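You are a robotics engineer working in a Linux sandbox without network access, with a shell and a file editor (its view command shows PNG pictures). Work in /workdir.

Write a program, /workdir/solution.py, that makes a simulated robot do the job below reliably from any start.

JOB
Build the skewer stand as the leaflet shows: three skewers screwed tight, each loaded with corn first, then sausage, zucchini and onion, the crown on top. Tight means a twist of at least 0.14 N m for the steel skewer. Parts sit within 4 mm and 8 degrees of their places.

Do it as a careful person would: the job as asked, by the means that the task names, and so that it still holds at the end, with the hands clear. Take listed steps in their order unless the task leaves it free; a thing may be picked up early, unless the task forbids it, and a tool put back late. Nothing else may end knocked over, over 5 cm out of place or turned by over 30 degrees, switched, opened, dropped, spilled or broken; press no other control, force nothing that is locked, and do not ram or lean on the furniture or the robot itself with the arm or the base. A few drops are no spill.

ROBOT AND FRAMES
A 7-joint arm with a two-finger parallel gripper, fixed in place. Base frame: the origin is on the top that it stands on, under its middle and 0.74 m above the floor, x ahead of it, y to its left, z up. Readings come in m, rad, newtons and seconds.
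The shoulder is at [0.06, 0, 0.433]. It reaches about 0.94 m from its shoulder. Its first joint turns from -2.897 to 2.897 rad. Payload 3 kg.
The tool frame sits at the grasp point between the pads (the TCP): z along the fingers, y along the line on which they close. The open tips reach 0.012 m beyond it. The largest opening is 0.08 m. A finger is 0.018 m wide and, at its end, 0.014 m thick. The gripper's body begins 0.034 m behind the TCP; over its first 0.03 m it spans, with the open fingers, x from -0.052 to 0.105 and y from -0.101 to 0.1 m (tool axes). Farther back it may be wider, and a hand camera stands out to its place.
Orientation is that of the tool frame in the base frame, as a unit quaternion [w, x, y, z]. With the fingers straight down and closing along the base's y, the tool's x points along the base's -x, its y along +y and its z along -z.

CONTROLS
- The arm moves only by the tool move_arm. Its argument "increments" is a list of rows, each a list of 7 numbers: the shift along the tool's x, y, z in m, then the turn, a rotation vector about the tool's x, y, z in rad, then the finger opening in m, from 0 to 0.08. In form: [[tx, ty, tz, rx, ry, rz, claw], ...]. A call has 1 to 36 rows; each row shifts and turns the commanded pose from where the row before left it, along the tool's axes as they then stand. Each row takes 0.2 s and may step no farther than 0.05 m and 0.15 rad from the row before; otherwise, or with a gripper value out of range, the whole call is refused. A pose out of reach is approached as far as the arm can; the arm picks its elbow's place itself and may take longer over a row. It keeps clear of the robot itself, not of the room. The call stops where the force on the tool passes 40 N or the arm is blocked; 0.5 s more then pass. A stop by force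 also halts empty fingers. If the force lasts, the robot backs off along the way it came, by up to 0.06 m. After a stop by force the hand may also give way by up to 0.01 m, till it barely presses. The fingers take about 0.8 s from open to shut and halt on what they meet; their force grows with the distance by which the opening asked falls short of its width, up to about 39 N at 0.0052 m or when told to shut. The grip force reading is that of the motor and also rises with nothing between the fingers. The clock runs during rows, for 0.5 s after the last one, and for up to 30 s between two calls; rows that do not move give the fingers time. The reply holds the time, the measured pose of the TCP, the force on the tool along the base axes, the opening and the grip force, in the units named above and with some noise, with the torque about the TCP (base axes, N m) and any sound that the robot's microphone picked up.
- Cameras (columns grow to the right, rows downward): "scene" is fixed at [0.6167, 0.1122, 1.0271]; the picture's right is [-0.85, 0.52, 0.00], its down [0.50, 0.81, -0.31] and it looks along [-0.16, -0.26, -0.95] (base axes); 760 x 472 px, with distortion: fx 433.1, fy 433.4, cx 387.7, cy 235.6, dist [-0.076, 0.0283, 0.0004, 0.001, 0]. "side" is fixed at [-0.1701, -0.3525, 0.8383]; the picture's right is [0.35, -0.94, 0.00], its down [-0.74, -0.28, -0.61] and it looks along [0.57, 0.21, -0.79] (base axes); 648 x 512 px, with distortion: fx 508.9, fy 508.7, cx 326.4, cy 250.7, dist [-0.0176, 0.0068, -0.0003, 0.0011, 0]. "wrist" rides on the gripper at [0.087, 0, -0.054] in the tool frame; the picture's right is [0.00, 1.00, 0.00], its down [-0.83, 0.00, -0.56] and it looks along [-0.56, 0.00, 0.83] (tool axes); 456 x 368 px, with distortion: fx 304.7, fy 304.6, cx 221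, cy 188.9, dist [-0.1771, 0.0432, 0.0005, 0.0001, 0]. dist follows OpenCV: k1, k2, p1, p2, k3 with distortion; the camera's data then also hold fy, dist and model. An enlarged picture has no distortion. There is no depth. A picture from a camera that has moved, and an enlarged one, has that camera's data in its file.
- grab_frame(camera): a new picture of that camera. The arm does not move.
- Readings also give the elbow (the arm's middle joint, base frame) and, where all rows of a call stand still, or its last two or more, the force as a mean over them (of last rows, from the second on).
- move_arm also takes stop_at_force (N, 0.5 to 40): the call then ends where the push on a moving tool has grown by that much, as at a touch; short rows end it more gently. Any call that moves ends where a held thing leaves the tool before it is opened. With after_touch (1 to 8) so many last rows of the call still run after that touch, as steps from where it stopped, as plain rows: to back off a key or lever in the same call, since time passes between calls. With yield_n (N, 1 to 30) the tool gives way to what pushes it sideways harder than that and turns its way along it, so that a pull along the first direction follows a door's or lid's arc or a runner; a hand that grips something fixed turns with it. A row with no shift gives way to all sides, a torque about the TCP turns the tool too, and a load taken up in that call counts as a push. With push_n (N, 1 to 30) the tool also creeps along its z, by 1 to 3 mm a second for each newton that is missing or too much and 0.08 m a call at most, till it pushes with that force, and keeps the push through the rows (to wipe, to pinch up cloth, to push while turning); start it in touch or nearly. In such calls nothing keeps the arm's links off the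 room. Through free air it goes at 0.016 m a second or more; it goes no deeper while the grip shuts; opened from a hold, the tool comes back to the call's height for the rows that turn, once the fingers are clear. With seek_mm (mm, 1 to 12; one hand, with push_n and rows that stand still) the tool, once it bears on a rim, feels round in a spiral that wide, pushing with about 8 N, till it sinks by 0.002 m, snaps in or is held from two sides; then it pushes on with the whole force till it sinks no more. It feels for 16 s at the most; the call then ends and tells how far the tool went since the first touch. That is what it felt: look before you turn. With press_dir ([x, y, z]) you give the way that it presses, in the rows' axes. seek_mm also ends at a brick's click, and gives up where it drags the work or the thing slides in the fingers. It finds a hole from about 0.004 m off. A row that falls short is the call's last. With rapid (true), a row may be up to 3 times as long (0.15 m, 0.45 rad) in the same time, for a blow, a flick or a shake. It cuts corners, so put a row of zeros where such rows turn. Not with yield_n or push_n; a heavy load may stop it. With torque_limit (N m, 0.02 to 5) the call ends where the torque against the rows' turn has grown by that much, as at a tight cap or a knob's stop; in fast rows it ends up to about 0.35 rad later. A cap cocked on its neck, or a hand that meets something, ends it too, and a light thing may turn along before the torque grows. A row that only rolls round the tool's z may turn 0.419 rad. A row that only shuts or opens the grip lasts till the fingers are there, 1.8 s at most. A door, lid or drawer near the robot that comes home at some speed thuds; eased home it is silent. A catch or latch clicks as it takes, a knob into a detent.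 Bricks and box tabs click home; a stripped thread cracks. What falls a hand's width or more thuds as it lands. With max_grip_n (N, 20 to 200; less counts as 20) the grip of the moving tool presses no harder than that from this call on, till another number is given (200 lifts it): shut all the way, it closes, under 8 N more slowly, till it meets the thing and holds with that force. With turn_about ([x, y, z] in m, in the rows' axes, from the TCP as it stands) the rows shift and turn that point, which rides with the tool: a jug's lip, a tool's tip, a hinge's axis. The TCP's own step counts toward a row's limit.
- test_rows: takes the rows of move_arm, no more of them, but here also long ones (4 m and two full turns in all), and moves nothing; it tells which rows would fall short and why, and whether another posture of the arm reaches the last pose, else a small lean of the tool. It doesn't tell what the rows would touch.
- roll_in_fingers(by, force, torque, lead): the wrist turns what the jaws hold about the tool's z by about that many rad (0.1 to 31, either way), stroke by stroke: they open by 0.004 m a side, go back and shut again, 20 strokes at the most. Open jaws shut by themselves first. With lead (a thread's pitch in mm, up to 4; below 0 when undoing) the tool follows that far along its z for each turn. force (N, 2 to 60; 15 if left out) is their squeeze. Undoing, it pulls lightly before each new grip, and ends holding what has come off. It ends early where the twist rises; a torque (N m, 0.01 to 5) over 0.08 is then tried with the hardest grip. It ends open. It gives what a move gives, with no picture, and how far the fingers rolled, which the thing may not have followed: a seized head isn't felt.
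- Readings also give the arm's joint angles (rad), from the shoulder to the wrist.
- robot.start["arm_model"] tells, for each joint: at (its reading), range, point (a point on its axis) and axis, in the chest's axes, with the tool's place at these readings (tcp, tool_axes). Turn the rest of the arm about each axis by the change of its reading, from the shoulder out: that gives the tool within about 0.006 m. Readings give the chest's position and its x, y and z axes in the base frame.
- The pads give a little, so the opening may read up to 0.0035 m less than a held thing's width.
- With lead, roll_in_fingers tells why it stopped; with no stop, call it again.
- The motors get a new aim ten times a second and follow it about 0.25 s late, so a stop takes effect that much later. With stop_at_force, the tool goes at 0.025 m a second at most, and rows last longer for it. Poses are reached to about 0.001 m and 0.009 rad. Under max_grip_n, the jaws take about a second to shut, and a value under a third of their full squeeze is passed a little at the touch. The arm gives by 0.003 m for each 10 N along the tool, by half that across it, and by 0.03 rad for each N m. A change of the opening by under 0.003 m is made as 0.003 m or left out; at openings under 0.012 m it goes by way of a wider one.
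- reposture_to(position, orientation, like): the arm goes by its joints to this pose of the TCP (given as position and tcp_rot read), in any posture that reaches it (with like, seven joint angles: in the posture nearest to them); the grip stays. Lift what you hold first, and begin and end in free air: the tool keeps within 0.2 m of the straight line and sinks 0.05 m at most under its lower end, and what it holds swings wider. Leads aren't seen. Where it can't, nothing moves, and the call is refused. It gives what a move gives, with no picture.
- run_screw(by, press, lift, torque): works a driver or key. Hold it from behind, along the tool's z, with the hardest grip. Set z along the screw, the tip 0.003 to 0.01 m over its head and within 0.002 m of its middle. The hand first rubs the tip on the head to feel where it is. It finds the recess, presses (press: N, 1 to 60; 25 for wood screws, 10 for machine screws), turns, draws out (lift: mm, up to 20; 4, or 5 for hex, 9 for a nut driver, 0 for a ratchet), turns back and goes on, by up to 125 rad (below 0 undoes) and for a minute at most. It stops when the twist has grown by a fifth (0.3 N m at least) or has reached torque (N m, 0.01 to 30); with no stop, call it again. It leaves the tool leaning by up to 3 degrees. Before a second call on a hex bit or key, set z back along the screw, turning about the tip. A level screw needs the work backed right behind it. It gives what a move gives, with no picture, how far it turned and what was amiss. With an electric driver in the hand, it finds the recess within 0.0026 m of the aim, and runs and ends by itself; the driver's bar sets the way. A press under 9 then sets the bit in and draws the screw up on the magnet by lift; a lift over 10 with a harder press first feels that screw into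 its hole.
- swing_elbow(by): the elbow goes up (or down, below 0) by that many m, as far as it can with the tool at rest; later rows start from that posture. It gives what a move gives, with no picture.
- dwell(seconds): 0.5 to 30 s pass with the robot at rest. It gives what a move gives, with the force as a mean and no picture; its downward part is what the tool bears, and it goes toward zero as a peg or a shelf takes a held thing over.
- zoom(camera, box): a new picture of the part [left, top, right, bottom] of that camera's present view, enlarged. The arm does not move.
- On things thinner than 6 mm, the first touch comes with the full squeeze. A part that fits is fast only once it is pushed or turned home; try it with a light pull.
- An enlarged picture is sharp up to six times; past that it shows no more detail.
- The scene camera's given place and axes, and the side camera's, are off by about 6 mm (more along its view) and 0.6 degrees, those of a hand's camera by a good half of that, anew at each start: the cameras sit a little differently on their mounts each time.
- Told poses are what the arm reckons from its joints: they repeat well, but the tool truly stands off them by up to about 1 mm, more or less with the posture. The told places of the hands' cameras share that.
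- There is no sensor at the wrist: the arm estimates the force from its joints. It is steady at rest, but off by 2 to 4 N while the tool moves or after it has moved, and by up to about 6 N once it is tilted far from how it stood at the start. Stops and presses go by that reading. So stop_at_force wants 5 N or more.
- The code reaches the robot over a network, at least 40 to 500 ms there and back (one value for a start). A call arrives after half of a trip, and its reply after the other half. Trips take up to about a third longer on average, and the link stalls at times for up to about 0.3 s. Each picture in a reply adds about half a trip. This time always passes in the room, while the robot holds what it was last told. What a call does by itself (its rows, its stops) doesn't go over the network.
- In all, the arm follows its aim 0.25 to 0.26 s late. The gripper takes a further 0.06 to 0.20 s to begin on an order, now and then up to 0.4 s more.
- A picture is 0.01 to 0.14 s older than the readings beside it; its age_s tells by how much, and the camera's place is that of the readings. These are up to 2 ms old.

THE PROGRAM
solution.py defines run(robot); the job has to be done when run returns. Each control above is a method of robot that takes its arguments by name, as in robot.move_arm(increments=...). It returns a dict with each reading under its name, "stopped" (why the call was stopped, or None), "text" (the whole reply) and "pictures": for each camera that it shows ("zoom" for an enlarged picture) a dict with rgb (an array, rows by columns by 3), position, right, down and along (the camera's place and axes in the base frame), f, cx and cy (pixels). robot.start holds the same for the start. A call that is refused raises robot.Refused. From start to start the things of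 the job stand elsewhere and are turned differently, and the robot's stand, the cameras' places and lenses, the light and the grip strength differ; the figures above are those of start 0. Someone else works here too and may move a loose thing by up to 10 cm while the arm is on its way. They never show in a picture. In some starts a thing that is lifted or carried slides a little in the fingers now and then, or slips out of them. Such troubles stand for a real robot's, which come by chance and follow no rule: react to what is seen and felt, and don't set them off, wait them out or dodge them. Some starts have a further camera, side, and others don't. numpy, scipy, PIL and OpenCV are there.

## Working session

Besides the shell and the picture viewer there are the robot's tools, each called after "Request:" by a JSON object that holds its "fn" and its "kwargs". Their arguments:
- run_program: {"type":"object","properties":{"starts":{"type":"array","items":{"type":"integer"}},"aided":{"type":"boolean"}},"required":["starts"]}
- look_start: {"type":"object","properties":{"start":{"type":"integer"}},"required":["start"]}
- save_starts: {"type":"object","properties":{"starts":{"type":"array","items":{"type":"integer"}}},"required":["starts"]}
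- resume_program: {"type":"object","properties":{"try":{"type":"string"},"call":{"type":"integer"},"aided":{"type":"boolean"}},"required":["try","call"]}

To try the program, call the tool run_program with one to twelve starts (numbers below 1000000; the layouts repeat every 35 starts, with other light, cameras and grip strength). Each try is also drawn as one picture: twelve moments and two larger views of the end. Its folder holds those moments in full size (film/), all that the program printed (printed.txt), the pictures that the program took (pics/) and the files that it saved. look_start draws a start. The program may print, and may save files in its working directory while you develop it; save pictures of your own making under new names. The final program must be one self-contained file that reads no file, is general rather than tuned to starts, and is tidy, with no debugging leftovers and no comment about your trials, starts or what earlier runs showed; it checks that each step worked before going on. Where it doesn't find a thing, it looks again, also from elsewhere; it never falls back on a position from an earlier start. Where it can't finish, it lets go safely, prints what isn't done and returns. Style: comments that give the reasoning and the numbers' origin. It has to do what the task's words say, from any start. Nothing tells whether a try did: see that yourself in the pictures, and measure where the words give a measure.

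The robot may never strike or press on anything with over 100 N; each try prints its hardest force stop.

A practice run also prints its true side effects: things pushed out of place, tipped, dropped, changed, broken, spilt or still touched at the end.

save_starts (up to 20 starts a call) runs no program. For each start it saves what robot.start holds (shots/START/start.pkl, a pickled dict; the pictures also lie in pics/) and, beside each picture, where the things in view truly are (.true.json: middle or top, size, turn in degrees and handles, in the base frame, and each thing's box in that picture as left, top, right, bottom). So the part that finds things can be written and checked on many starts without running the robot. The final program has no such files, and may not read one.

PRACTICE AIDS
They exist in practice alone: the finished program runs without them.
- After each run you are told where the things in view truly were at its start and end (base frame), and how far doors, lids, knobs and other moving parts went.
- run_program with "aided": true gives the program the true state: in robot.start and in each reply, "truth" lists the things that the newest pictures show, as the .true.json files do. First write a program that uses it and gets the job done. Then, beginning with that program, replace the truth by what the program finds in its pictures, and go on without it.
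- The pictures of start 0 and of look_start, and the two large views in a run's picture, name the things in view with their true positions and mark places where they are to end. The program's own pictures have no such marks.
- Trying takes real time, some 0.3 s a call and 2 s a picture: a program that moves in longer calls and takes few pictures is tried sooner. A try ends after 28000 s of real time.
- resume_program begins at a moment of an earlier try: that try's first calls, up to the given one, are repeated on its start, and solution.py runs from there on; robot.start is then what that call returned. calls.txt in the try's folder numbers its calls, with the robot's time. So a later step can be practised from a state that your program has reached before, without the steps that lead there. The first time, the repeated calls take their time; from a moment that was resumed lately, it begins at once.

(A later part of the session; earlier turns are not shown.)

Request:
{"fn": "run_program", "kwargs": {"starts": [163,174,209,210,211,212,213,214,215,216,217,218], "aided": true}}

```text
start 163: the program ran to its end; ended at 1393 s after 663 calls; force stops 0; side effects: none; picture: runs/080_start163/film.png
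truly, at the start (base frame, m): skewer pan middle [0.27, -0.331, 0.013], turned 176.0 degrees; corn wheel middle [0.577, -0.319, 0.023], turned 67.0 degrees; sausage slice middle [0.508, -0.091, 0.013], turned -159.0 degrees; zucchini slice middle [0.355, -0.122, 0.011], turned -177.0 degrees; onion slice middle [0.435, -0.383, 0.021], turned -88.0 degrees; corn wheel middle [0.23, -0.135, 0.014], turned 140.0 degrees; sausage slice middle [0.448, -0.232, 0.022], turned 28.0 degrees; zucchini slice middle [0.594, -0.403, 0.02], turned 133.0 degrees; onion slice middle [0.503, -0.396, 0.021], turned -89.0 degrees; corn wheel middle [0.666, -0.231, 0.014], turned 152.0 degrees; sausage slice middle [0.677, -0.496, 0.013], turned -161.0 degrees; zucchini slice middle [0.427, -0.09, 0.011], turned 19.0 degrees; onion slice middle [0.569, -0.536, 0.012], turned 75.0 degrees; skewer crown middle [0.098, -0.21, 0.017], turned -155.0 degrees; steel skewer middle [0.118, -0.377, 0.078], turned -142.0 degrees; steel skewer middle [0.064, -0.368, 0.078], turned 163.0 degrees
truly, at the end (base frame, m): skewer pan middle [0.275, -0.304, 0.013], turned 176.0 degrees; corn wheel middle [0.272, -0.357, 0.046], turned -132.0 degrees; zucchini slice middle [0.239, -0.291, 0.097], turned 109.0 degrees; onion slice middle [0.239, -0.292, 0.12], turned -150.0 degrees; corn wheel middle [0.239, -0.292, 0.046], turned 136.0 degrees; sausage slice middle [0.239, -0.292, 0.073], turned 7.0 degrees; zucchini slice middle [0.313, -0.297, 0.097], turned 121.0 degrees; onion slice middle [0.272, -0.357, 0.12], turned 64.0 degrees; corn wheel middle [0.313, -0.297, 0.046], turned -115.0 degrees; sausage slice middle [0.312, -0.297, 0.073], turned -51.0 degrees; zucchini slice middle [0.272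, -0.357, 0.097], turned 142.0 degrees; onion slice middle [0.313, -0.297, 0.12], turned -10.0 degrees; skewer crown middle [0.284, -0.311, 0.149], turned -64.0 degrees; steel skewer middle [0.312, -0.297, 0.092], turned 127.0 degrees; steel skewer middle [0.24, -0.292, 0.092], turned -141.0 degrees; steel skewer middle [0.271, -0.357, 0.092], turned -105.0 degrees
draw [0.0001 0.03   0.    ] 0.02670246027299543
Try 1 to screw on skewer 1 failed: stopped in row 5: the held thing left the tool; the commanded pose is now the measured one
Try 1 to put onion on skewer 3 failed: the onion does not look as it should
pull onion [0.0067 0.0898 0.    ]
The stand is built.

start 174: the program ran to its end; ended at 1111 s after 582 calls; force stops 0; side effects: none; picture: runs/080_start174/film.png
truly, at the start (base frame, m): skewer pan middle [0.339, 0.11, 0.013], turned 38.0 degrees; corn wheel middle [0.655, 0.227, 0.023], turned 112.0 degrees; sausage slice middle [0.796, 0.224, 0.013], turned -42.0 degrees; zucchini slice middle [0.59, 0.405, 0.011], turned -140.0 degrees; onion slice middle [0.703, 0.152, 0.019], turned -85.0 degrees; corn wheel middle [0.51, 0.289, 0.023], turned -122.0 degrees; sausage slice middle [0.458, -0.042, 0.013], turned 154.0 degrees; zucchini slice middle [0.421, 0.252, 0.02], turned -155.0 degrees; onion slice middle [0.502, 0.059, 0.012], turned -21.0 degrees; corn wheel middle [0.359, 0.397, 0.014], turned -17.0 degrees; sausage slice middle [0.703, 0.315, 0.013], turned 92.0 degrees; zucchini slice middle [0.51, 0.493, 0.011], turned 89.0 degrees; onion slice middle [0.534, 0.207, 0.021], turned 177.0 degrees; skewer crown middle [0.24, -0.031, 0.017], turned -138.0 degrees; steel skewer middle [0.381, -0.089, 0.078],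 turned -153.0 degrees; steel skewer middle [0.327, -0.132, 0.078], turned -111.0 degrees
truly, at the end (base frame, m): skewer pan middle [0.335, 0.111, 0.013], turned 37.0 degrees; corn wheel middle [0.369, 0.126, 0.046], turned 164.0 degrees; sausage slice middle [0.371, 0.126, 0.073], turned 91.0 degrees; zucchini slice middle [0.303, 0.154, 0.097], turned -8.0 degrees; onion slice middle [0.37, 0.126, 0.12], turned 172.0 degrees; corn wheel middle [0.312, 0.081, 0.046], turned -121.0 degrees; sausage slice middle [0.312, 0.082, 0.073], turned 74.0 degrees; zucchini slice middle [0.312, 0.082, 0.097], turned 121.0 degrees; onion slice middle [0.312, 0.082, 0.12], turned 8.0 degrees; corn wheel middle [0.303, 0.155, 0.046], turned -53.0 degrees; sausage slice middle [0.303, 0.155, 0.073], turned -125.0 degrees; zucchini slice middle [0.371, 0.126, 0.097], turned -138.0 degrees; onion slice middle [0.302, 0.154, 0.12], turned -107.0 degrees; skewer crown middle [0.338, 0.122, 0.149], turned -83.0 degrees; steel skewer middle [0.312, 0.082, 0.092], turned -86.0 degrees; steel skewer middle [0.303, 0.154, 0.092], turned -21.0 degrees
The stand is built.

start 209: the program ran to its end; ended at 1299 s after 618 calls; force stops 0; side effects: none; picture: runs/080_start209/film.png
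truly, at the start (base frame, m): skewer pan middle [0.339, 0.11, 0.013], turned 38.0 degrees; corn wheel middle [0.656, 0.227, 0.023], turned 112.0 degrees; sausage slice middle [0.796, 0.223, 0.013], turned -42.0 degrees; zucchini slice middle [0.59, 0.405, 0.011], turned -140.0 degrees; onion slice middle [0.703, 0.152, 0.019], turned -85.0 degrees; corn wheel middle [0.51, 0.289, 0.023], turned -122.0 degrees; sausage slice middle [0.458, -0.042, 0.013], turned 154.0 degrees; zucchini slice middle [0.421, 0.252, 0.02], turned -155.0 degrees; onion slice middle [0.502, 0.059, 0.012], turned -21.0 degrees; corn wheel middle [0.359, 0.397, 0.014], turned -17.0 degrees; sausage slice middle [0.703, 0.315, 0.013], turned 92.0 degrees; zucchini slice middle [0.51, 0.493, 0.011], turned 89.0 degrees; onion slice middle [0.534, 0.207, 0.021], turned 177.0 degrees; skewer crown middle [0.24, -0.031, 0.017], turned -138.0 degrees; steel skewer middle [0.381, -0.089, 0.078], turned -153.0 degrees; steel skewer middle [0.327, -0.132, 0.078], turned -111.0 degrees
truly, at the end (base frame, m): skewer pan middle [0.328, 0.109, 0.013], turned 36.0 degrees; corn wheel middle [0.363, 0.123, 0.046], turned 55.0 degrees; sausage slice middle [0.363, 0.122, 0.073], turned 92.0 degrees; zucchini slice middle [0.296, 0.152, 0.097], turned -43.0 degrees; onion slice middle [0.363, 0.123, 0.12], turned -174.0 degrees; corn wheel middle [0.305, 0.079, 0.046], turned 179.0 degrees; sausage slice middle [0.304, 0.079, 0.073], turned 72.0 degrees; zucchini slice middle [0.304, 0.079, 0.097], turned 121.0 degrees; onion slice middle [0.305, 0.08, 0.12], turned 15.0 degrees; corn wheel middle [0.296, 0.151, 0.046], turned -33.0 degrees; sausage slice middle [0.295, 0.152, 0.073], turned -125.0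 degrees; zucchini slice middle [0.363, 0.123, 0.097], turned -139.0 degrees; onion slice middle [0.296, 0.152, 0.12], turned -84.0 degrees; skewer crown middle [0.332, 0.119, 0.149], turned -83.0 degrees; steel skewer middle [0.305, 0.079, 0.092], turned -87.0 degrees; steel skewer middle [0.296, 0.152, 0.092], turned -15.0 degrees
Try 1 to put corn on skewer 3 failed: stopped in row 5: the held thing left the tool; the commanded pose is now the measured one
Try 1 to put onion on skewer 3 failed: stopped in row 6: the held thing left the tool; the commanded pose is now the measured one
The stand is built.

start 210: the program ran to its end; ended at 1045 s after 550 calls; force stops 0; side effects: none; picture: runs/080_start210/film.png
truly, at the start (base frame, m): skewer pan middle [0.311, -0.214, 0.013], turned -178.0 degrees; corn wheel middle [0.707, -0.281, 0.014], turned -23.0 degrees; sausage slice middle [0.471, -0.276, 0.022], turned 126.0 degrees; zucchini slice middle [0.465, -0.035, 0.011], turned 60.0 degrees; onion slice middle [0.632, -0.387, 0.019], turned -56.0 degrees; corn wheel middle [0.524, 0.043, 0.014], turned 74.0 degrees; sausage slice middle [0.675, -0.047, 0.013], turned -151.0 degrees; zucchini slice middle [0.236, -0.06, 0.011], turned 119.0 degrees; onion slice middle [0.615, -0.163, 0.021], turned 67.0 degrees; corn wheel middle [0.481, -0.198, 0.023], turned 106.0 degrees; sausage slice middle [0.385, -0.068, 0.013], turned 84.0 degrees; zucchini slice middle [0.325, -0.352, 0.011], turned 179.0 degrees; onion slice middle [0.573, -0.042, 0.012], turned -84.0 degrees; skewer crown middle [0.102, -0.22, 0.017], turned 171.0 degrees; steel skewer middle [0.259, -0.351, 0.078], turned -152.0 degrees; steel skewer middle [0.13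, -0.308, 0.078], turned -179.0 degrees
truly, at the end (base frame, m): skewer pan middle [0.313, -0.21, 0.013], turned -177.0 degrees; corn wheel middle [0.35, -0.199, 0.046], turned -81.0 degrees; sausage slice middle [0.315, -0.264, 0.073], turned 164.0 degrees; zucchini slice middle [0.349, -0.198, 0.097], turned 33.0 degrees; onion slice middle [0.349, -0.199, 0.12], turned -71.0 degrees; corn wheel middle [0.315, -0.263, 0.046], turned 91.0 degrees; sausage slice middle [0.349, -0.199, 0.073], turned 120.0 degrees; zucchini slice middle [0.316, -0.264, 0.097], turned 16.0 degrees; onion slice middle [0.276, -0.202, 0.12], turned -5.0 degrees; corn wheel middle [0.276, -0.203, 0.046], turned 139.0 degrees; sausage slice middle [0.277, -0.203, 0.073], turned 47.0 degrees; zucchini slice middle [0.277, -0.203, 0.097], turned -98.0 degrees; onion slice middle [0.315, -0.263, 0.12], turned -127.0 degrees; skewer crown middle [0.314, -0.232, 0.149], turned -178.0 degrees; steel skewer middle [0.276, -0.202, 0.092], turned -82.0 degrees; steel skewer middle [0.316, -0.264, 0.092], turned -102.0 degrees
The stand is built.

start 211: the program ran to its end; ended at 1047 s after 593 calls; force stops 0; side effects: none; picture: runs/080_start211/film.png
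truly, at the start (base frame, m): skewer pan middle [0.214, -0.361, 0.013], turned -178.0 degrees; corn wheel middle [0.604, -0.125, 0.014], turned -86.0 degrees; sausage slice middle [0.362, -0.224, 0.022], turned 36.0 degrees; zucchini slice middle [0.623, -0.416, 0.011], turned 179.0 degrees; onion slice middle [0.49, -0.135, 0.012], turned -133.0 degrees; corn wheel middle [0.282, -0.208, 0.014], turned 39.0 degrees; sausage slice middle [0.561, -0.463, 0.022], turned 44.0 degrees; zucchini slice middle [0.512, -0.229, 0.02], turned 60.0 degrees; onion slice middle [0.578, -0.3, 0.017], turned -179.0 degrees; corn wheel middle [0.324, -0.085, 0.014], turned -58.0 degrees; sausage slice middle [0.537, -0.542, 0.013], turned 153.0 degrees; zucchini slice middle [0.461, -0.432, 0.02], turned 85.0 degrees; onion slice middle [0.475, -0.304, 0.021], turned 154.0 degrees; skewer crown middle [-0.011, -0.311, 0.017], turned -168.0 degrees; steel skewer middle [0.068, -0.425, 0.078], turned 163.0 degrees; steel skewer middle [0.006, -0.417, 0.078], turned 158.0 degrees
truly, at the end (base frame, m): skewer pan middle [0.213, -0.359, 0.013], turned -179.0 degrees; corn wheel middle [0.249, -0.35, 0.046], turned 140.0 degrees; sausage slice middle [0.177, -0.351, 0.073], turned 97.0 degrees; zucchini slice middle [0.249, -0.349, 0.097], turned -68.0 degrees; onion slice middle [0.214, -0.413, 0.12], turned -14.0 degrees; corn wheel middle [0.177, -0.35, 0.046], turned -21.0 degrees; sausage slice middle [0.214, -0.414, 0.073], turned 87.0 degrees; zucchini slice middle [0.214, -0.413, 0.097], turned -143.0 degrees; onion slice middle [0.25, -0.35, 0.12], turned -164.0 degrees; corn wheel middle [0.214, -0.412, 0.046], turned 62.0 degrees; sausage slice middle [0.25, -0.349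, 0.073], turned 46.0 degrees; zucchini slice middle [0.176, -0.35, 0.097], turned 178.0 degrees; onion slice middle [0.176, -0.35, 0.12], turned -100.0 degrees; skewer crown middle [0.213, -0.382, 0.149], turned -179.0 degrees; steel skewer middle [0.177, -0.35, 0.092], turned -61.0 degrees; steel skewer middle [0.214, -0.413, 0.092], turned -66.0 degrees
Try 1 to put onion on skewer 1 failed: stopped in row 6: the held thing left the tool; the commanded pose is now the measured one
The stand is built.

start 212: the program ran to its end; ended at 1411 s after 634 calls; force stops 0; side effects: none; picture: runs/080_start212/film.png
truly, at the start (base frame, m): skewer pan middle [0.42, 0.047, 0.013], turned -135.0 degrees; corn wheel middle [0.63, 0.393, 0.014], turned -60.0 degrees; sausage slice middle [0.826, 0.053, 0.013], turned -176.0 degrees; zucchini slice middle [0.599, 0.282, 0.02], turned 29.0 degrees; onion slice middle [0.678, 0.197, 0.021], turned -118.0 degrees; corn wheel middle [0.607, 0.064, 0.023], turned 179.0 degrees; sausage slice middle [0.293, 0.243, 0.013], turned 33.0 degrees; zucchini slice middle [0.526, 0.435, 0.011], turned 20.0 degrees; onion slice middle [0.541, 0.237, 0.021], turned 38.0 degrees; corn wheel middle [0.286, 0.005, 0.014], turned 133.0 degrees; sausage slice middle [0.47, -0.088, 0.013], turned -176.0 degrees; zucchini slice middle [0.548, 0.142, 0.02], turned 17.0 degrees; onion slice middle [0.733, 0.285, 0.012], turned -179.0 degrees; skewer crown middle [0.327, -0.081, 0.017], turned -123.0 degrees; steel skewer middle [0.409, -0.12, 0.078], turned -120.0 degrees; steel skewer middle [0.35, -0.183, 0.078], turned -138.0 degrees
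truly, at the end (base frame, m): skewer pan middle [0.417, 0.052, 0.013], turned -134.0 degrees; corn wheel middle [0.436, 0.084, 0.046], turned 38.0 degrees; sausage slice middle [0.436, 0.084, 0.073], turned 156.0 degrees; zucchini slice middle [0.456, 0.014, 0.097], turned 158.0 degrees; onion slice middle [0.456, 0.014, 0.12], turned 3.0 degrees; corn wheel middle [0.455, 0.014, 0.046], turned -23.0 degrees; sausage slice middle [0.455, 0.014, 0.073], turned -6.0 degrees; zucchini slice middle [0.436, 0.084, 0.097], turned 111.0 degrees; onion slice middle [0.386, 0.032, 0.12], turned 10.0 degrees; corn wheel middle [0.385, 0.032, 0.046], turned 156.0 degrees; sausage slice middle [0.386, 0.033, 0.073], turned -115.0 degrees; zucchini slice middle [0.385, 0.032, 0.097], turned -35.0 degrees; onion slice middle [0.435, 0.085, 0.12], turned -73.0 degrees; skewer crown middle [0.428, 0.054, 0.149], turned -14.0 degrees; steel skewer middle [0.385, 0.032, 0.092], turned -35.0 degrees; steel skewer middle [0.456, 0.014, 0.092], turned -68.0 degrees
Try 1 to put corn on skewer 1 failed: stopped in row 5: the held thing left the tool; the commanded pose is now the measured one
pull sausage [-0.0269  0.0536  0.    ]
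Try 1 to put zucchini on skewer 1 failed: stopped in row 4: the held thing left the tool; the commanded pose is now the measured one
The stand is built.

start 213: the program ran to its end; ended at 1191 s after 614 calls; force stops 0; side effects: none; picture: runs/080_start213/film.png
truly, at the start (base frame, m): skewer pan middle [0.28, -0.313, 0.013], turned 180.0 degrees; corn wheel middle [0.591, -0.26, 0.023], turned -168.0 degrees; sausage slice middle [0.471, -0.379, 0.022], turned 180.0 degrees; zucchini slice middle [0.673, -0.431, 0.011], turned -149.0 degrees; onion slice middle [0.587, -0.433, 0.021], turned 37.0 degrees; corn wheel middle [0.286, -0.161, 0.014], turned 100.0 degrees; sausage slice middle [0.609, -0.574, 0.013], turned -57.0 degrees; zucchini slice middle [0.553, -0.339, 0.02], turned 68.0 degrees; onion slice middle [0.418, -0.219, 0.021], turned 123.0 degrees; corn wheel middle [0.368, -0.044, 0.014], turned 117.0 degrees; sausage slice middle [0.681, -0.305, 0.013], turned -16.0 degrees; zucchini slice middle [0.657, -0.161, 0.011], turned -7.0 degrees; onion slice middle [0.254, -0.452, 0.012], turned -110.0 degrees; skewer crown middle [0.075, -0.235, 0.017], turned 180.0 degrees; steel skewer middle [0.114, -0.416, 0.078], turned -167.0 degrees; steel skewer middle [0.074, -0.466, 0.078], turned 169.0 degrees
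truly, at the end (base frame, m): skewer pan middle [0.278, -0.31, 0.013], turned 178.0 degrees; corn wheel middle [0.315, -0.302, 0.046], turned -140.0 degrees; sausage slice middle [0.242, -0.3, 0.073], turned 163.0 degrees; zucchini slice middle [0.276, -0.364, 0.097], turned -52.0 degrees; onion slice middle [0.315, -0.301, 0.12], turned -16.0 degrees; corn wheel middle [0.242, -0.3, 0.046], turned 143.0 degrees; zucchini slice middle [0.242, -0.3, 0.097], turned -68.0 degrees; onion slice middle [0.276, -0.364, 0.12], turned 53.0 degrees; corn wheel middle [0.276, -0.363, 0.046], turned -127.0 degrees; sausage slice middle [0.276, -0.364, 0.073], turned 64.0 degrees; zucchini slice middle [0.314, -0.302, 0.097], turned 18.0 degrees; onion slice middle [0.241, -0.3, 0.12], turned -74.0 degrees; skewer crown middle [0.278, -0.333, 0.149], turned 178.0 degrees; steel skewer middle [0.242, -0.3, 0.092], turned 93.0 degrees; steel skewer middle [0.315, -0.302, 0.092], turned -6.0 degrees; steel skewer middle [0.276, -0.364, 0.092], turned -94.0 degrees
Try 1 to screw on skewer 2 failed: stopped in row 6: the held thing left the tool; the commanded pose is now the measured one
Try 1 to put zucchini on skewer 3 failed: stopped in row 9: the held thing left the tool; the commanded pose is now the measured one
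The stand is built.

start 214: the program ran to its end; ended at 1185 s after 579 calls; force stops 0; side effects: none; picture: runs/080_start214/film.png
truly, at the start (base frame, m): skewer pan middle [0.338, -0.161, 0.013], turned -175.0 degrees; corn wheel middle [0.637, -0.101, 0.023], turned 162.0 degrees; sausage slice middle [0.713, 0.029, 0.013], turned 1.0 degrees; zucchini slice middle [0.388, 0.113, 0.011], turned -152.0 degrees; onion slice middle [0.632, -0.18, 0.021], turned -58.0 degrees; corn wheel middle [0.66, 0.093, 0.014], turned 164.0 degrees; sausage slice middle [0.393, -0.309, 0.013], turned -150.0 degrees; zucchini slice middle [0.674, -0.423, 0.011], turned 129.0 degrees; onion slice middle [0.725, -0.293, 0.012], turned 150.0 degrees; corn wheel middle [0.591, -0.369, 0.014], turned 54.0 degrees; sausage slice middle [0.722, -0.147, 0.013], turned -32.0 degrees; zucchini slice middle [0.328, 0.02, 0.011], turned -71.0 degrees; onion slice middle [0.614, -0.277, 0.021], turned 96.0 degrees; skewer crown middle [0.174, -0.194, 0.017], turned 172.0 degrees; steel skewer middle [0.26, -0.306, 0.078], turned -151.0 degrees; steel skewer middle [0.191, -0.279, 0.078], turned -165.0 degrees
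truly, at the end (base frame, m): skewer pan middle [0.34, -0.159, 0.013], turned -175.0 degrees; corn wheel middle [0.302, -0.152, 0.046], turned -170.0 degrees; zucchini slice middle [0.344, -0.211, 0.097], turned 168.0 degrees; onion slice middle [0.302, -0.152, 0.12], turned -23.0 degrees; corn wheel middle [0.375, -0.145, 0.046], turned 108.0 degrees; sausage slice middle [0.302, -0.153, 0.073], turned -95.0 degrees; zucchini slice middle [0.375, -0.146, 0.097], turned 104.0 degrees; onion slice middle [0.375, -0.146, 0.12], turned -174.0 degrees; corn wheel middle [0.344, -0.212, 0.046], turned 44.0 degrees; sausage slice middle [0.345, -0.212, 0.073], turned 84.0 degrees; zucchini slice middle [0.302, -0.152, 0.097], turned -52.0 degrees; onion slice middle [0.345, -0.212, 0.12], turned -146.0 degrees; skewer crown middle [0.342, -0.181, 0.149], turned -175.0 degrees; steel skewer middle [0.302, -0.152, 0.092], turned -79.0 degrees; steel skewer middle [0.344, -0.212, 0.092], turned -100.0 degrees; steel skewer middle [0.375, -0.146, 0.092], turned 24.0 degrees
The stand is built.

start 215: the program ran to its end; ended at 1212 s after 640 calls; force stops 0; side effects: none; picture: runs/080_start215/film.png
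truly, at the start (base frame, m): skewer pan middle [0.322, 0.11, 0.013], turned -141.0 degrees; corn wheel middle [0.694, 0.416, 0.014], turned 125.0 degrees; sausage slice middle [0.779, 0.318, 0.013], turned -66.0 degrees; zucchini slice middle [0.506, 0.054, 0.011], turned 131.0 degrees; onion slice middle [0.663, 0.339, 0.021], turned 91.0 degrees; corn wheel middle [0.389, 0.481, 0.014], turned 2.0 degrees; sausage slice middle [0.452, 0.285, 0.022], turned -24.0 degrees; zucchini slice middle [0.787, 0.158, 0.011], turned 64.0 degrees; onion slice middle [0.666, 0.189, 0.021], turned -131.0 degrees; corn wheel middle [0.485, 0.436, 0.014], turned 30.0 degrees; sausage slice middle [0.496, 0.232, 0.022], turned 128.0 degrees; zucchini slice middle [0.528, 0.322, 0.02], turned -168.0 degrees; onion slice middle [0.597, 0.107, 0.021], turned -155.0 degrees; skewer crown middle [0.369, -0.281, 0.017], turned -174.0 degrees; steel skewer middle [0.406, -0.018, 0.078], turned -127.0 degrees; steel skewer middle [0.283, -0.043, 0.078], turned -118.0 degrees
truly, at the end (base frame, m): skewer pan middle [0.318, 0.116, 0.013], turned -141.0 degrees; corn wheel middle [0.341, 0.146, 0.046], turned -54.0 degrees; sausage slice middle [0.341, 0.147, 0.073], turned 112.0 degrees; zucchini slice middle [0.284, 0.101, 0.097], turned 153.0 degrees; onion slice middle [0.34, 0.147, 0.12], turned 76.0 degrees; corn wheel middle [0.351, 0.074, 0.046], turned 49.0 degrees; sausage slice middle [0.352, 0.075, 0.073], turned -35.0 degrees; zucchini slice middle [0.34, 0.147, 0.097], turned 9.0 degrees; onion slice middle [0.351, 0.074, 0.12], turned -137.0 degrees; corn wheel middle [0.284, 0.101, 0.046], turned 75.0 degrees; sausage slice middle [0.284, 0.101, 0.073], turned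 174.0 degrees; zucchini slice middle [0.352, 0.075, 0.097], turned -123.0 degrees; onion slice middle [0.283, 0.101, 0.12], turned 117.0 degrees; skewer crown middle [0.329, 0.117, 0.149], turned -21.0 degrees; steel skewer middle [0.284, 0.101, 0.092], turned -52.0 degrees; steel skewer middle [0.352, 0.074, 0.092], turned -58.0 degrees
Try 1 to put corn on skewer 1 failed: the corn does not look as it should
Try 1 to put the crown on failed: there is no way to put the crown on
Try 2 to put the crown on failed: stopped in row 5: the held thing left the tool; the commanded pose is now the measured one
The stand is built.

start 216: the program ran to its end; ended at 974 s after 594 calls; force stops 0; side effects: none; picture: runs/080_start216/film.png
truly, at the start (base frame, m): skewer pan middle [0.223, -0.344, 0.013], turned -174.0 degrees; corn wheel middle [0.385, -0.366, 0.023], turned 63.0 degrees; sausage slice middle [0.503, -0.542, 0.013], turned 51.0 degrees; zucchini slice middle [0.606, -0.243, 0.011], turned 159.0 degrees; onion slice middle [0.578, -0.554, 0.012], turned 112.0 degrees; corn wheel middle [0.445, -0.094, 0.014], turned 30.0 degrees; sausage slice middle [0.566, -0.161, 0.013], turned 85.0 degrees; zucchini slice middle [0.62, -0.397, 0.011], turned -29.0 degrees; onion slice middle [0.475, -0.24, 0.021], turned -169.0 degrees; corn wheel middle [0.266, -0.136, 0.014], turned 110.0 degrees; sausage slice middle [0.609, -0.313, 0.013], turned -154.0 degrees; zucchini slice middle [0.534, -0.347, 0.02], turned -37.0 degrees; onion slice middle [0.4, -0.284, 0.021], turned 42.0 degrees; skewer crown middle [-0.015, -0.328, 0.017], turned 174.0 degrees; steel skewer middle [0.064, -0.419, 0.078], turned -176.0 degrees; steel skewer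 middle [0.016, -0.418, 0.078], turned 175.0 degrees
truly, at the end (base frame, m): skewer pan middle [0.224, -0.344, 0.013], turned -173.0 degrees; corn wheel middle [0.186, -0.338, 0.046], turned 25.0 degrees; sausage slice middle [0.186, -0.338, 0.073], turned 48.0 degrees; zucchini slice middle [0.23, -0.397, 0.097], turned -105.0 degrees; onion slice middle [0.259, -0.33, 0.12], turned -53.0 degrees; corn wheel middle [0.259, -0.33, 0.046], turned -54.0 degrees; sausage slice middle [0.259, -0.33, 0.073], turned -5.0 degrees; zucchini slice middle [0.259, -0.33, 0.097], turned 67.0 degrees; onion slice middle [0.229, -0.397, 0.12], turned -48.0 degrees; corn wheel middle [0.229, -0.397, 0.046], turned 116.0 degrees; sausage slice middle [0.23, -0.398, 0.073], turned -35.0 degrees; zucchini slice middle [0.186, -0.338, 0.097], turned 0.0 degrees; onion slice middle [0.187, -0.339, 0.12], turned 26.0 degrees; skewer crown middle [0.233, -0.349, 0.149], turned -54.0 degrees; steel skewer middle [0.23, -0.397, 0.092], turned -41.0 degrees; steel skewer middle [0.186, -0.338, 0.092], turned 76.0 degrees
Try 1 to put sausage on skewer 2 failed: the sausage cannot be approached
Try 1 to put the crown on failed: the crown has slid in the fingers
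The stand is built.

start 217: the program ran to its end; ended at 1117 s after 563 calls; force stops 0; side effects: none; picture: runs/080_start217/film.png
truly, at the start (base frame, m): skewer pan middle [0.312, -0.311, 0.013], turned -176.0 degrees; corn wheel middle [0.71, -0.324, 0.014], turned 106.0 degrees; sausage slice middle [0.548, -0.409, 0.022], turned 176.0 degrees; zucchini slice middle [0.578, -0.225, 0.02], turned 131.0 degrees; onion slice middle [0.48, -0.308, 0.021], turned 100.0 degrees; corn wheel middle [0.668, -0.093, 0.014], turned 138.0 degrees; sausage slice middle [0.314, -0.452, 0.013], turned -112.0 degrees; zucchini slice middle [0.388, -0.127, 0.011], turned -93.0 degrees; onion slice middle [0.717, -0.45, 0.012], turned 117.0 degrees; corn wheel middle [0.506, -0.111, 0.014], turned -91.0 degrees; sausage slice middle [0.209, -0.448, 0.013], turned -98.0 degrees; zucchini slice middle [0.467, -0.393, 0.02], turned 113.0 degrees; onion slice middle [0.647, -0.533, 0.012], turned 161.0 degrees; skewer crown middle [0.119, -0.296, 0.017], turned 175.0 degrees; steel skewer middle [0.172, -0.394, 0.078], turned -176.0 degrees; steel skewer middle [0.104, -0.421, 0.078], turned -179.0 degrees
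truly, at the end (base frame, m): skewer pan middle [0.312, -0.309, 0.013], turned -177.0 degrees; corn wheel middle [0.316, -0.363, 0.046], turned -158.0 degrees; sausage slice middle [0.347, -0.297, 0.073], turned -78.0 degrees; zucchini slice middle [0.349, -0.297, 0.097], turned -1.0 degrees; onion slice middle [0.276, -0.302, 0.12], turned 133.0 degrees; corn wheel middle [0.348, -0.297, 0.046], turned -31.0 degrees; sausage slice middle [0.275, -0.302, 0.073], turned -67.0 degrees; zucchini slice middle [0.316, -0.363, 0.097], turned -55.0 degrees; onion slice middle [0.347, -0.297, 0.12], turned 149.0 degrees; corn wheel middle [0.275, -0.301, 0.046], turned -89.0 degrees; sausage slice middle [0.315, -0.363, 0.073], turned -51.0 degrees; zucchini slice middle [0.275, -0.302, 0.097], turned 169.0 degrees; onion slice middle [0.316, -0.362, 0.12], turned -77.0 degrees; skewer crown middle [0.313, -0.331, 0.149], turned -177.0 degrees; steel skewer middle [0.275, -0.302, 0.092], turned 46.0 degrees; steel skewer middle [0.316, -0.362, 0.092], turned -19.0 degrees
The stand is built.

start 218: the program ran to its end; ended at 1083 s after 610 calls; force stops 0; side effects: none; picture: runs/080_start218/film.png
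truly, at the start (base frame, m): skewer pan middle [0.289, 0.331, 0.013], turned -92.0 degrees; corn wheel middle [0.281, 0.576, 0.023], turned -10.0 degrees; sausage slice middle [0.139, 0.598, 0.013], turned -38.0 degrees; zucchini slice middle [0.434, 0.728, 0.011], turned -8.0 degrees; onion slice middle [0.143, 0.684, 0.012], turned 34.0 degrees; corn wheel middle [0.313, 0.504, 0.023], turned -83.0 degrees; sausage slice middle [0.314, 0.733, 0.013], turned 137.0 degrees; zucchini slice middle [0.055, 0.601, 0.011], turned 6.0 degrees; onion slice middle [0.438, 0.601, 0.021], turned -59.0 degrees; corn wheel middle [0.086, 0.507, 0.014], turned 0.0 degrees; sausage slice middle [0.43, 0.329, 0.013], turned -61.0 degrees; zucchini slice middle [0.076, 0.389, 0.011], turned 105.0 degrees; onion slice middle [0.409, 0.472, 0.021], turned 126.0 degrees; skewer crown middle [0.229, 0.107, 0.017], turned -93.0 degrees; steel skewer middle [0.422, 0.182, 0.078], turned -107.0 degrees; steel skewer middle [0.354, 0.053, 0.078], turned -85.0 degrees
truly, at the end (base frame, m): skewer pan middle [0.287, 0.331, 0.013], turned -92.0 degrees; corn wheel middle [0.34, 0.329, 0.046], turned 107.0 degrees; sausage slice middle [0.34, 0.33, 0.073], turned -84.0 degrees; zucchini slice middle [0.277, 0.367, 0.097], turned 113.0 degrees; onion slice middle [0.278, 0.368, 0.12], turned 41.0 degrees; corn wheel middle [0.276, 0.295, 0.046], turned 172.0 degrees; sausage slice middle [0.277, 0.367, 0.073], turned -138.0 degrees; zucchini slice middle [0.34, 0.329, 0.097], turned 124.0 degrees; onion slice middle [0.34, 0.33, 0.12], turned 89.0 degrees; corn wheel middle [0.277, 0.367, 0.046], turned -86.0 degrees; sausage slice middle [0.277, 0.295, 0.073], turned -25.0 degrees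; zucchini slice middle [0.276, 0.295, 0.097], turned 31.0 degrees; onion slice middle [0.275, 0.294, 0.12], turned -4.0 degrees; skewer crown middle [0.308, 0.33, 0.149], turned -92.0 degrees; steel skewer middle [0.276, 0.295, 0.092], turned 94.0 degrees; steel skewer middle [0.278, 0.368, 0.092], turned -144.0 degrees
Try 1 to screw on skewer 2 failed: stopped in row 14: the held thing left the tool; the commanded pose is now the measured one
Try 1 to put corn on skewer 1 failed: the corn does not look as it should
The stand is built.
```

```bash
cd /workdir; grep -ln "states.pkl" dev/e*.py | tail -5; grep -n "no way\|LOAD sausage" runs/077_start174/trace.txt | head; grep -n -B12 "Try 1 to put sausage" runs/077_start174/trace.txt | cut -c1-150 | tail -30; head -5 runs/077_start174/calls.txt; cat src/g_arm.py | sed -n 1,40p
```

```text
dev/e20.py
dev/e21.py
89:399/818 LOAD sausage 0
96:437/873 LOAD sausage 1
100:452/895 LOAD sausage 1
102:>> Try 2 to put sausage on skewer 2 failed: there is no way to reach the sausage
104:461/935 LOAD sausage 1
106:>> Try 3 to put sausage on skewer 2 failed: there is no way to reach the sausage
108:470/974 LOAD sausage 1
111:>> Try 4 to put sausage on skewer 2 failed: there is no way to reach the sausage
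113:483/1006 LOAD sausage 1
115:>> Try 5 to put sausage on skewer 2 failed: there is no way to reach the sausage
86-395/814   sink off [0.3 0.2] -> [ 0.4 -0.1] z 0.1292
87-396/816   !  heard: thud z 0.1456 F [-0.2, 0.1, 0.8]
88-399/818   in_place True looks 1 true-est [ 0.2 -0.6  0. ] tilt 0
89-399/818 LOAD sausage 0
90-404/828   locate 2 sausage True [ 0.458 -0.041  0.   ] tilt 0 true-est [ 0.3 -0.6  0. ] tilt 0
91-404/828   plan gap 13 lean 0.60 r 0.40 twist 96 q3 0.48
92-411/837   held o 0.03 ref-est [0.4 0.1 0.4] now-ref [ 0.1 -0.   0. ] 0.2 deg s0.89 true-est [-0.7 -0.4  0.1] tilt 0
93-416/846   sink off [-0.6 -0.2] -> [ 0.3 -0.3] z 0.1267
94-422/854   elbow 0.35 -> 0.17 q3 0.64 [ 0.  -0.1 -0.2]
95-437/873   in_place True looks 5 true-est [1.  0.6 0. ] tilt 0
96-437/873 LOAD sausage 1
97-442/882   locate 2 sausage False [0.702 0.313 0.   ] tilt 4 true-est [-33.4  80.1  -0. ] tilt 0
98:>> Try 1 to put sausage on skewer 2 failed: the sausage does not look as it should
1 1.6 s move_arm
2 4.0 s reposture_to
3 4.7 s move_arm
4 4.8 s grab_frame
5 6.5 s reposture_to


# -------------------------------------------------------------------------------------------- the arm

TOUCH = 6.0  # N; by the robot's description, the force reading is off by up to 4 N in motion
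MOST_ROWS = 36
Polar = namedtuple("Polar", "bearing radius height twist lean_x lean_y", defaults=(0, 0))


def bearing(point):
    return heading(point - SHOULDER)


def polar(tool):
    """A tool pose in numbers that follow the arm's joints: round the shoulder, and from fingers down."""
    position, turn = tool[:3, 3], (tool @ FINGERS_DOWN)[:3, :3]
    _, _, z, w = Rotation.from_matrix(turn).as_quat()
    yaw = 2 * np.arctan2(z, w)
    lean = rotation_vector(pose(turn=-yaw * UP)[:3, :3] @ turn)
    twist = wrap(yaw - bearing(position) - TWIST_MIDDLE) + TWIST_MIDDLE
    return Polar(bearing(position), apart(position, SHOULDER), position[2], twist, *lean[:2])


def from_polar(angle, radius, height, twist, lean_x=0.0, lean_y=0.0):
    """With lean_y above 0 the hand leans away from its camera, which then looks more steeply down."""
    position = SHOULDER * [1, 1, 0] + radius * level(angle) + height * UP
    return pose(position, (angle + twist) * UP) @ pose(turn=(lean_x, lean_y, 0)) @ FINGERS_DOWN


def arc(start, end):
    """Poses from one to another, round the shoulder and within the last joint's range."""
    first, last = polar(start), polar(end)
    change = Polar(*np.subtract(last, first))
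    length = np.linalg.norm([change.bearing * max(first.radius, last.radius), change.radius, change.height])
    angle = abs(change.bearing + change.twist) + np.hypot(change.lean_x, change.lean_y)
    count = int(np.ceil(max(length / 0.045, angle / 0.135, 1e-9)))  # nine tenths of what a row allows
    return [from_polar(*numbers) for numbers in np.linspace(first, last, count + 1)[1:]]


def straight(start, end):
```

```bash
cd /workdir && cat dev/e21.py | head -30; cat dev/mk.py; sed -n 96,104p runs/077_start174/trace.txt | cut -c1-150; sed -n 450,453p runs/077_start174/calls.txt; sed -n 40,139p src/g_arm.py
```

```text
def restore(robot,run,n):
    S=pickle.load(open(f'/workdir/runs/{run}/states.pkl','rb'))[0]; st=S[max(k for k in S if k<=n)]
    b=Builder.__new__(Builder); b.robot=robot; b.arm=Arm(robot); b.camera=Camera.__new__(Camera); b.camera.__dict__.update(error=st['error'],wood=st['wood'],seat=st['seat'],doubt=0.002)
    L=b.layout=Layout(Room(*st['room']),st['pan']); L.order=st.get('order',(0,1,2)); L.stacks=[list(x) for x in st['stacks']]; L.loose=[Part(*p) for p in st['loose']]
    b.held=st['held'] and Part(*st['held'][:2]); b.in_sight=st['held'] and st['held'][2]; b.surveyed=True; b.way_out=[]
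    if b.held: b.arm.opening=0.0
    return b
def yaw(b,i):
    T=b.robot.grab_frame(camera='scene')['truth']
    s=[t['yaw'] for t in T if t['name']=='steel skewer' and apart(t['centre'],b.layout.stud(i)[:3,3])<0.02]
    if not s: T=T+b.robot.grab_frame(camera='wrist')['truth']; s=[t['yaw'] for t in T if t['name']=='steel skewer' and apart(t['centre'],b.layout.stud(i)[:3,3])<0.02]
    p=[t for t in T if t['name']=='skewer pan'][0]
    return (wrap(178.-(s[0]-p['yaw']),360) if s else None),p['centre'][:2],p['yaw']
def gripat(side,roll,lean,h,x,z):
    turn = Rotation.align_vectors([UP, (1, 0, 0)], [unit(np.array([lean, roll * side, -1])), (1, 0, 0)],weights=[np.inf, 1])[0].as_matrix()
    return pose(h * UP, turn) @ pose((-x, 0, -z))
def _run(robot):
    b=restore(robot,'043_start27',317); a=b.arm; i=2; stud=b.layout.stud(i)
    def stroke(start,ang,step=0.03,off=(0,0,0),n=200,**k):
        a.grip(0.0,max_grip_n=n); o,g=a.reading['opening'],a.reading['grip_force']
        d=np.array([unit(start[:3,0]*[1,1,0]),unit(start[:3,1]*[1,1,0]),UP]).T@off
        P=[shifted(p,d) for p in [start]+b.turning(i,start,ang,step)]; a.send(a.rows(P),**k); a.grip(0.04); b.move([start]); return g
    base=(0.14,0.62,0.025,0.003,0.009)
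    def plan(side,v): return b.layout.plan_turn(i,gripat(side,*v),HOVER-0.025,0.04,[2])[0]
    def loosen():
        p=plan(-1,base); b.reach_down([p],'foot'); L=b.turning(i,p.path[0],0.26)[-1]; b.move([L])
        for _ in range(4):
            y=yaw(b,i)[0]
            if y<-20: break
            stroke(L,-min(0.26,np.radians(y+24)))
# builds solution.py = src + the given dev files
import sys,glob
src=''.join(open(f).read() for f in sorted(glob.glob('/workdir/src/[a-y]_*.py')))
for f in sys.argv[1:]: src+='\n'+open(f).read()
open('/workdir/solution.py','w').write(src)
437/873 LOAD sausage 1
442/882   locate 2 sausage False [0.702 0.313 0.   ] tilt 4 true-est [-33.4  80.1  -0. ] tilt 0
>> Try 1 to put sausage on skewer 2 failed: the sausage does not look as it should
452/895   follow_pan [0.1 0.1] 0.10 deg true-est [1.  0.6 0. ] tilt 0
452/895 LOAD sausage 1
>> pull sausage None
>> Try 2 to put sausage on skewer 2 failed: there is no way to reach the sausage
461/935   follow_pan [-0.2  0.1] 0.00 deg true-est [1.1 0.5 0. ] tilt 0
461/935 LOAD sausage 1
450 893.8 s move_arm
451 893.9 s grab_frame
452 894.7 s move_arm
453 924.8 s grab_frame
def straight(start, end):
    """Poses from one to another, in steps just within what a row allows."""
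    shift, turn = end[:3, 3] - start[:3, 3], rotation_vector(end @ inverse(start))
    count = int(np.ceil(max(np.linalg.norm(shift) / 0.049, np.linalg.norm(turn) / 0.148, 1e-9)))
    return [pose(start[:3, 3] + shift * share, pose(turn=turn * share)[:3, :3] @ start[:3, :3])
            for share in np.linspace(0, 1, count + 1)[1:]]


class Arm:
    """Moves are worked out from the measured pose, so that errors do not add up."""

    def __init__(self, robot):
        self.robot, self.reading = robot, robot.start
        self.opening = min(robot.start["opening"], WIDE_OPEN)  # what the next rows ask of the fingers

    @property
    def tool(self):
        w, x, y, z = self.reading["tcp_rot"]
        return pose(self.reading["position"], Rotation.from_quat([x, y, z, w]).as_matrix())

    def rows(self, poses, start=None, openings=None):
        """The robot rounds each row to four decimals, so each row makes up for those before it."""
        reached, rows = self.tool if start is None else start, []
        for goal, opening in zip(poses, openings or repeat(self.opening)):
            step = inverse(reached) @ goal
            row = np.r_[step[:3, 3], rotation_vector(step), opening].round(4)
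            reached = reached @ pose(row[:3], row[3:6])
            rows.append(row.tolist())
        return rows

    def still(self, count):
        return [[0.0] * 6 + [float(self.opening)]] * count

    def send(self, rows, **options):
        """Run rows; returns whether they ran to their end."""
        for first in range(0, len(rows), MOST_ROWS):
            self.reading = self.robot.move_arm(increments=rows[first:first + MOST_ROWS], **options)
            if self.reading["stopped"]:
                return False
        return True

    def follow(self, poses, rest=0, **options):
        """Go through these poses, then stand for some rows: a picture lags behind the readings."""
        steps = [step for start, end in zip([self.tool, *poses], poses) for step in straight(start, end)]
        return self.send(self.rows(steps) + self.still(rest), **options)

    def steer(self, point, target):
        """Sink by 0.001 at a time, 0.004 at most, bringing a point of the tool over a target.

        The joints stick and slip by about 0.001 of the tool's way, so corrections at rest only hunt
        to and fro. In steady small steps the arm follows to 0.0002.
        """
        for count in range(4):
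            off = (target - place(self.tool, point)) * [1, 1, 0]
            if count and np.linalg.norm(off) < 0.0003:
                break
            self.follow([shifted(self.tool, (0.7 if count else 1) * off - 0.001 * UP)])

    def sink(self, depth, gently=0.0):
        """Go straight down, the first stretch in steps of 0.001; returns whether nothing was touched."""
        stops = [*np.arange(0.001, min(gently, depth), 0.001), depth]
        return self.follow([shifted(self.tool, -stop * UP) for stop in stops], stop_at_force=TOUCH)

    def grip(self, opening, **options):
        self.opening = opening
        self.send(self.still(1), **options)

    def reaches(self, poses):
        """Ask the robot whether it can follow these poses."""
        picks = np.unique(np.linspace(0, len(poses) - 1, MOST_ROWS).astype(int))
        reply = self.robot.test_rows(increments=self.rows([poses[k] for k in picks]))
        return "every row is in reach" in reply["text"]

    @property
    def winding(self):
        """How far the upper arm has rolled, or the forearm beyond the 1 rad that leaning sideways takes."""
        upper, fore = np.abs(self.reading["joint angles"])[[2, 4]]
        return max(upper, fore - 1.0)

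    def lift_elbow(self):
        """The arm picks its elbow's place itself, but the plans reckon with an elbow that is up.

        Once the arm is wound by nearly a quarter turn, lifting would wind it further.
        """
        out = unit(Posture(self.tool[None]).wrist[0] - SHOULDER)
        left, elbow = unit(np.cross(UP, out)), self.reading["elbow"] - SHOULDER
        if abs(np.arctan2(elbow @ left, elbow @ np.cross(out, left))) > 0.2 and self.winding < 1.4:
            self.reading = self.robot.swing_elbow(by=0.1)

    def swing_to(self, goal):
        """Go by the joints into the posture with the elbow straight above the forearm.

        On long sweeps by rows the elbow drifts aside, towards the post of the robot's stand. The
        joint angles of that posture come from the arm's model.
        """
        x, y, z, w = Rotation.from_matrix(goal[:3, :3]).as_quat().tolist()
        angle, radius, _, twist, _, _ = map(float, polar(goal))
        self.reading = self.robot.reposture_to(position=goal[:3, 3].tolist(), orientation=[w, x, y, z],
                                               like=[angle, 3 * (radius - 0.52), 0.0, 2.3, 0.0, 1.2, -twist])
        self.send(self.still(1))
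```

```bash
cd /workdir && ls && ls dev | head -100 && wc -l src/*.py && cat dev/mk.py && cat dev/e21.py
```

```text
dev
new_073
pics
runs
shots
solution.py
src
src_022
src_027
src_035
src_046
src_058
src_059
src_064x
src_069
src_071
src_073
src_074
src_075
src_077
src_079
src_old073
start0
trace.txt
aid.py
ba0.py
brief.sh
c0.py
cal.pkl
common.py
cont.json
cont.py
corners.pkl
cover.py
cover2.py
cover3.py
data.py
dims.py
drops.txt
e1.py
e10.py
e11.py
e12.py
e13.py
e14.py
e15.py
e16.py
e17.py
e18.py
e19.py
e2.py
e20.py
e21.py
e22.py
e3.py
e4.py
e40.json
e40.py
e41.py
e42.py
e43.py
e44.py
e5.py
e6.py
e7.py
e8.py
e9.py
hand.py
lib.py
loc.pkl
mk.py
mont.py
moved.py
names.py
only_skewers.py
others.pkl
plans.pkl
replay.py
rig.py
rooms.pkl
rooms_old.pkl
sub.py
sv.py
t0.py
t1.py
t10.py
t100.py
t101.py
t102.py
t103.py
t104.py
t105.py
t106.py
t107.py
t108.py
t109.py
t11.py
t110.py
t111.py
t112.py
t113.py
t12.py
t120.py
t121.py
t122.py
t123.py
t124.py
t125.py
t126.py
t13.py
t130.py
t131.py
t132.py
t133.py
t134.py
t135.py
t136.py
t14.py
t140.py
t141.py
t142.py
t15.py
t150.py
t151.py
   104 src/a_base.py
    49 src/b_sizes.py
    96 src/c_view.py
   191 src/d_fit.py
   211 src/e_spot.py
   242 src/f_world.py
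    80 src/f_xroom.py
   139 src/g_arm.py
   485 src/h_plan.py
   310 src/i_scout.py
   257 src/j_hand.py
   193 src/k_job.py
  2357 total
# builds solution.py = src + the given dev files
import sys,glob
src=''.join(open(f).read() for f in sorted(glob.glob('/workdir/src/[a-y]_*.py')))
for f in sys.argv[1:]: src+='\n'+open(f).read()
open('/workdir/solution.py','w').write(src)
def restore(robot,run,n):
    S=pickle.load(open(f'/workdir/runs/{run}/states.pkl','rb'))[0]; st=S[max(k for k in S if k<=n)]
    b=Builder.__new__(Builder); b.robot=robot; b.arm=Arm(robot); b.camera=Camera.__new__(Camera); b.camera.__dict__.update(error=st['error'],wood=st['wood'],seat=st['seat'],doubt=0.002)
    L=b.layout=Layout(Room(*st['room']),st['pan']); L.order=st.get('order',(0,1,2)); L.stacks=[list(x) for x in st['stacks']]; L.loose=[Part(*p) for p in st['loose']]
    b.held=st['held'] and Part(*st['held'][:2]); b.in_sight=st['held'] and st['held'][2]; b.surveyed=True; b.way_out=[]
    if b.held: b.arm.opening=0.0
    return b
def yaw(b,i):
    T=b.robot.grab_frame(camera='scene')['truth']
    s=[t['yaw'] for t in T if t['name']=='steel skewer' and apart(t['centre'],b.layout.stud(i)[:3,3])<0.02]
    if not s: T=T+b.robot.grab_frame(camera='wrist')['truth']; s=[t['yaw'] for t in T if t['name']=='steel skewer' and apart(t['centre'],b.layout.stud(i)[:3,3])<0.02]
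    p=[t for t in T if t['name']=='skewer pan'][0]
    return (wrap(178.-(s[0]-p['yaw']),360) if s else None),p['centre'][:2],p['yaw']
def gripat(side,roll,lean,h,x,z):
    turn = Rotation.align_vectors([UP, (1, 0, 0)], [unit(np.array([lean, roll * side, -1])), (1, 0, 0)],weights=[np.inf, 1])[0].as_matrix()
    return pose(h * UP, turn) @ pose((-x, 0, -z))
def _run(robot):
    b=restore(robot,'043_start27',317); a=b.arm; i=2; stud=b.layout.stud(i)
    def stroke(start,ang,step=0.03,off=(0,0,0),n=200,**k):
        a.grip(0.0,max_grip_n=n); o,g=a.reading['opening'],a.reading['grip_force']
        d=np.array([unit(start[:3,0]*[1,1,0]),unit(start[:3,1]*[1,1,0]),UP]).T@off
        P=[shifted(p,d) for p in [start]+b.turning(i,start,ang,step)]; a.send(a.rows(P),**k); a.grip(0.04); b.move([start]); return g
    base=(0.14,0.62,0.025,0.003,0.009)
    def plan(side,v): return b.layout.plan_turn(i,gripat(side,*v),HOVER-0.025,0.04,[2])[0]
    def loosen():
        p=plan(-1,base); b.reach_down([p],'foot'); L=b.turning(i,p.path[0],0.26)[-1]; b.move([L])
        for _ in range(4):
            y=yaw(b,i)[0]
            if y<-20: break
            stroke(L,-min(0.26,np.radians(y+24)))
        b.move([p.path[0]]); b.withdraw()
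    for side,v,off,step in VARIANTS:
        loosen(); p=plan(side,v)
        if p.gap<0.003: print(side,v,'gap',p.gap); continue
        try: b.reach_down([p],'foot')
        except Setback as e: print(side,v,'touch',a.reading['position']); b.withdraw(); continue
        Y=[yaw(b,i)[0]]
        for _ in range(4): g=stroke(p.path[0],0.26,step,off,20); Y.append(yaw(b,i)[0])
        print(side,v,off,step,'gap %.0f'%(p.gap*1e3),Y,g); b.withdraw()
B=(0.14,0.75,0.025,-0.002,0.009); Z=(0,0,0)
VARIANTS=[(1,v,Z,0.03) for v in (
(0.14,0.75,0.025,-0.002,0.012),(0.14,0.75,0.025,-0.002,0.0135),(0.14,0.75,0.025,-0.002,0.015),
(0.11,0.75,0.025,-0.002,0.0105),(0.11,0.75,0.025,-0.002,0.012),(0.11,0.75,0.025,-0.002,0.0135),
(0.14,0.75,0.023,-0.002,0.012),(0.14,0.75,0.023,-0.002,0.0135),(0.14,0.75,0.025,-0.005,0.012),(0.14,0.75,0.025,0.002,0.012),
(0.14,0.62,0.025,-0.002,0.012),(0.18,0.75,0.025,-0.002,0.012))]
```

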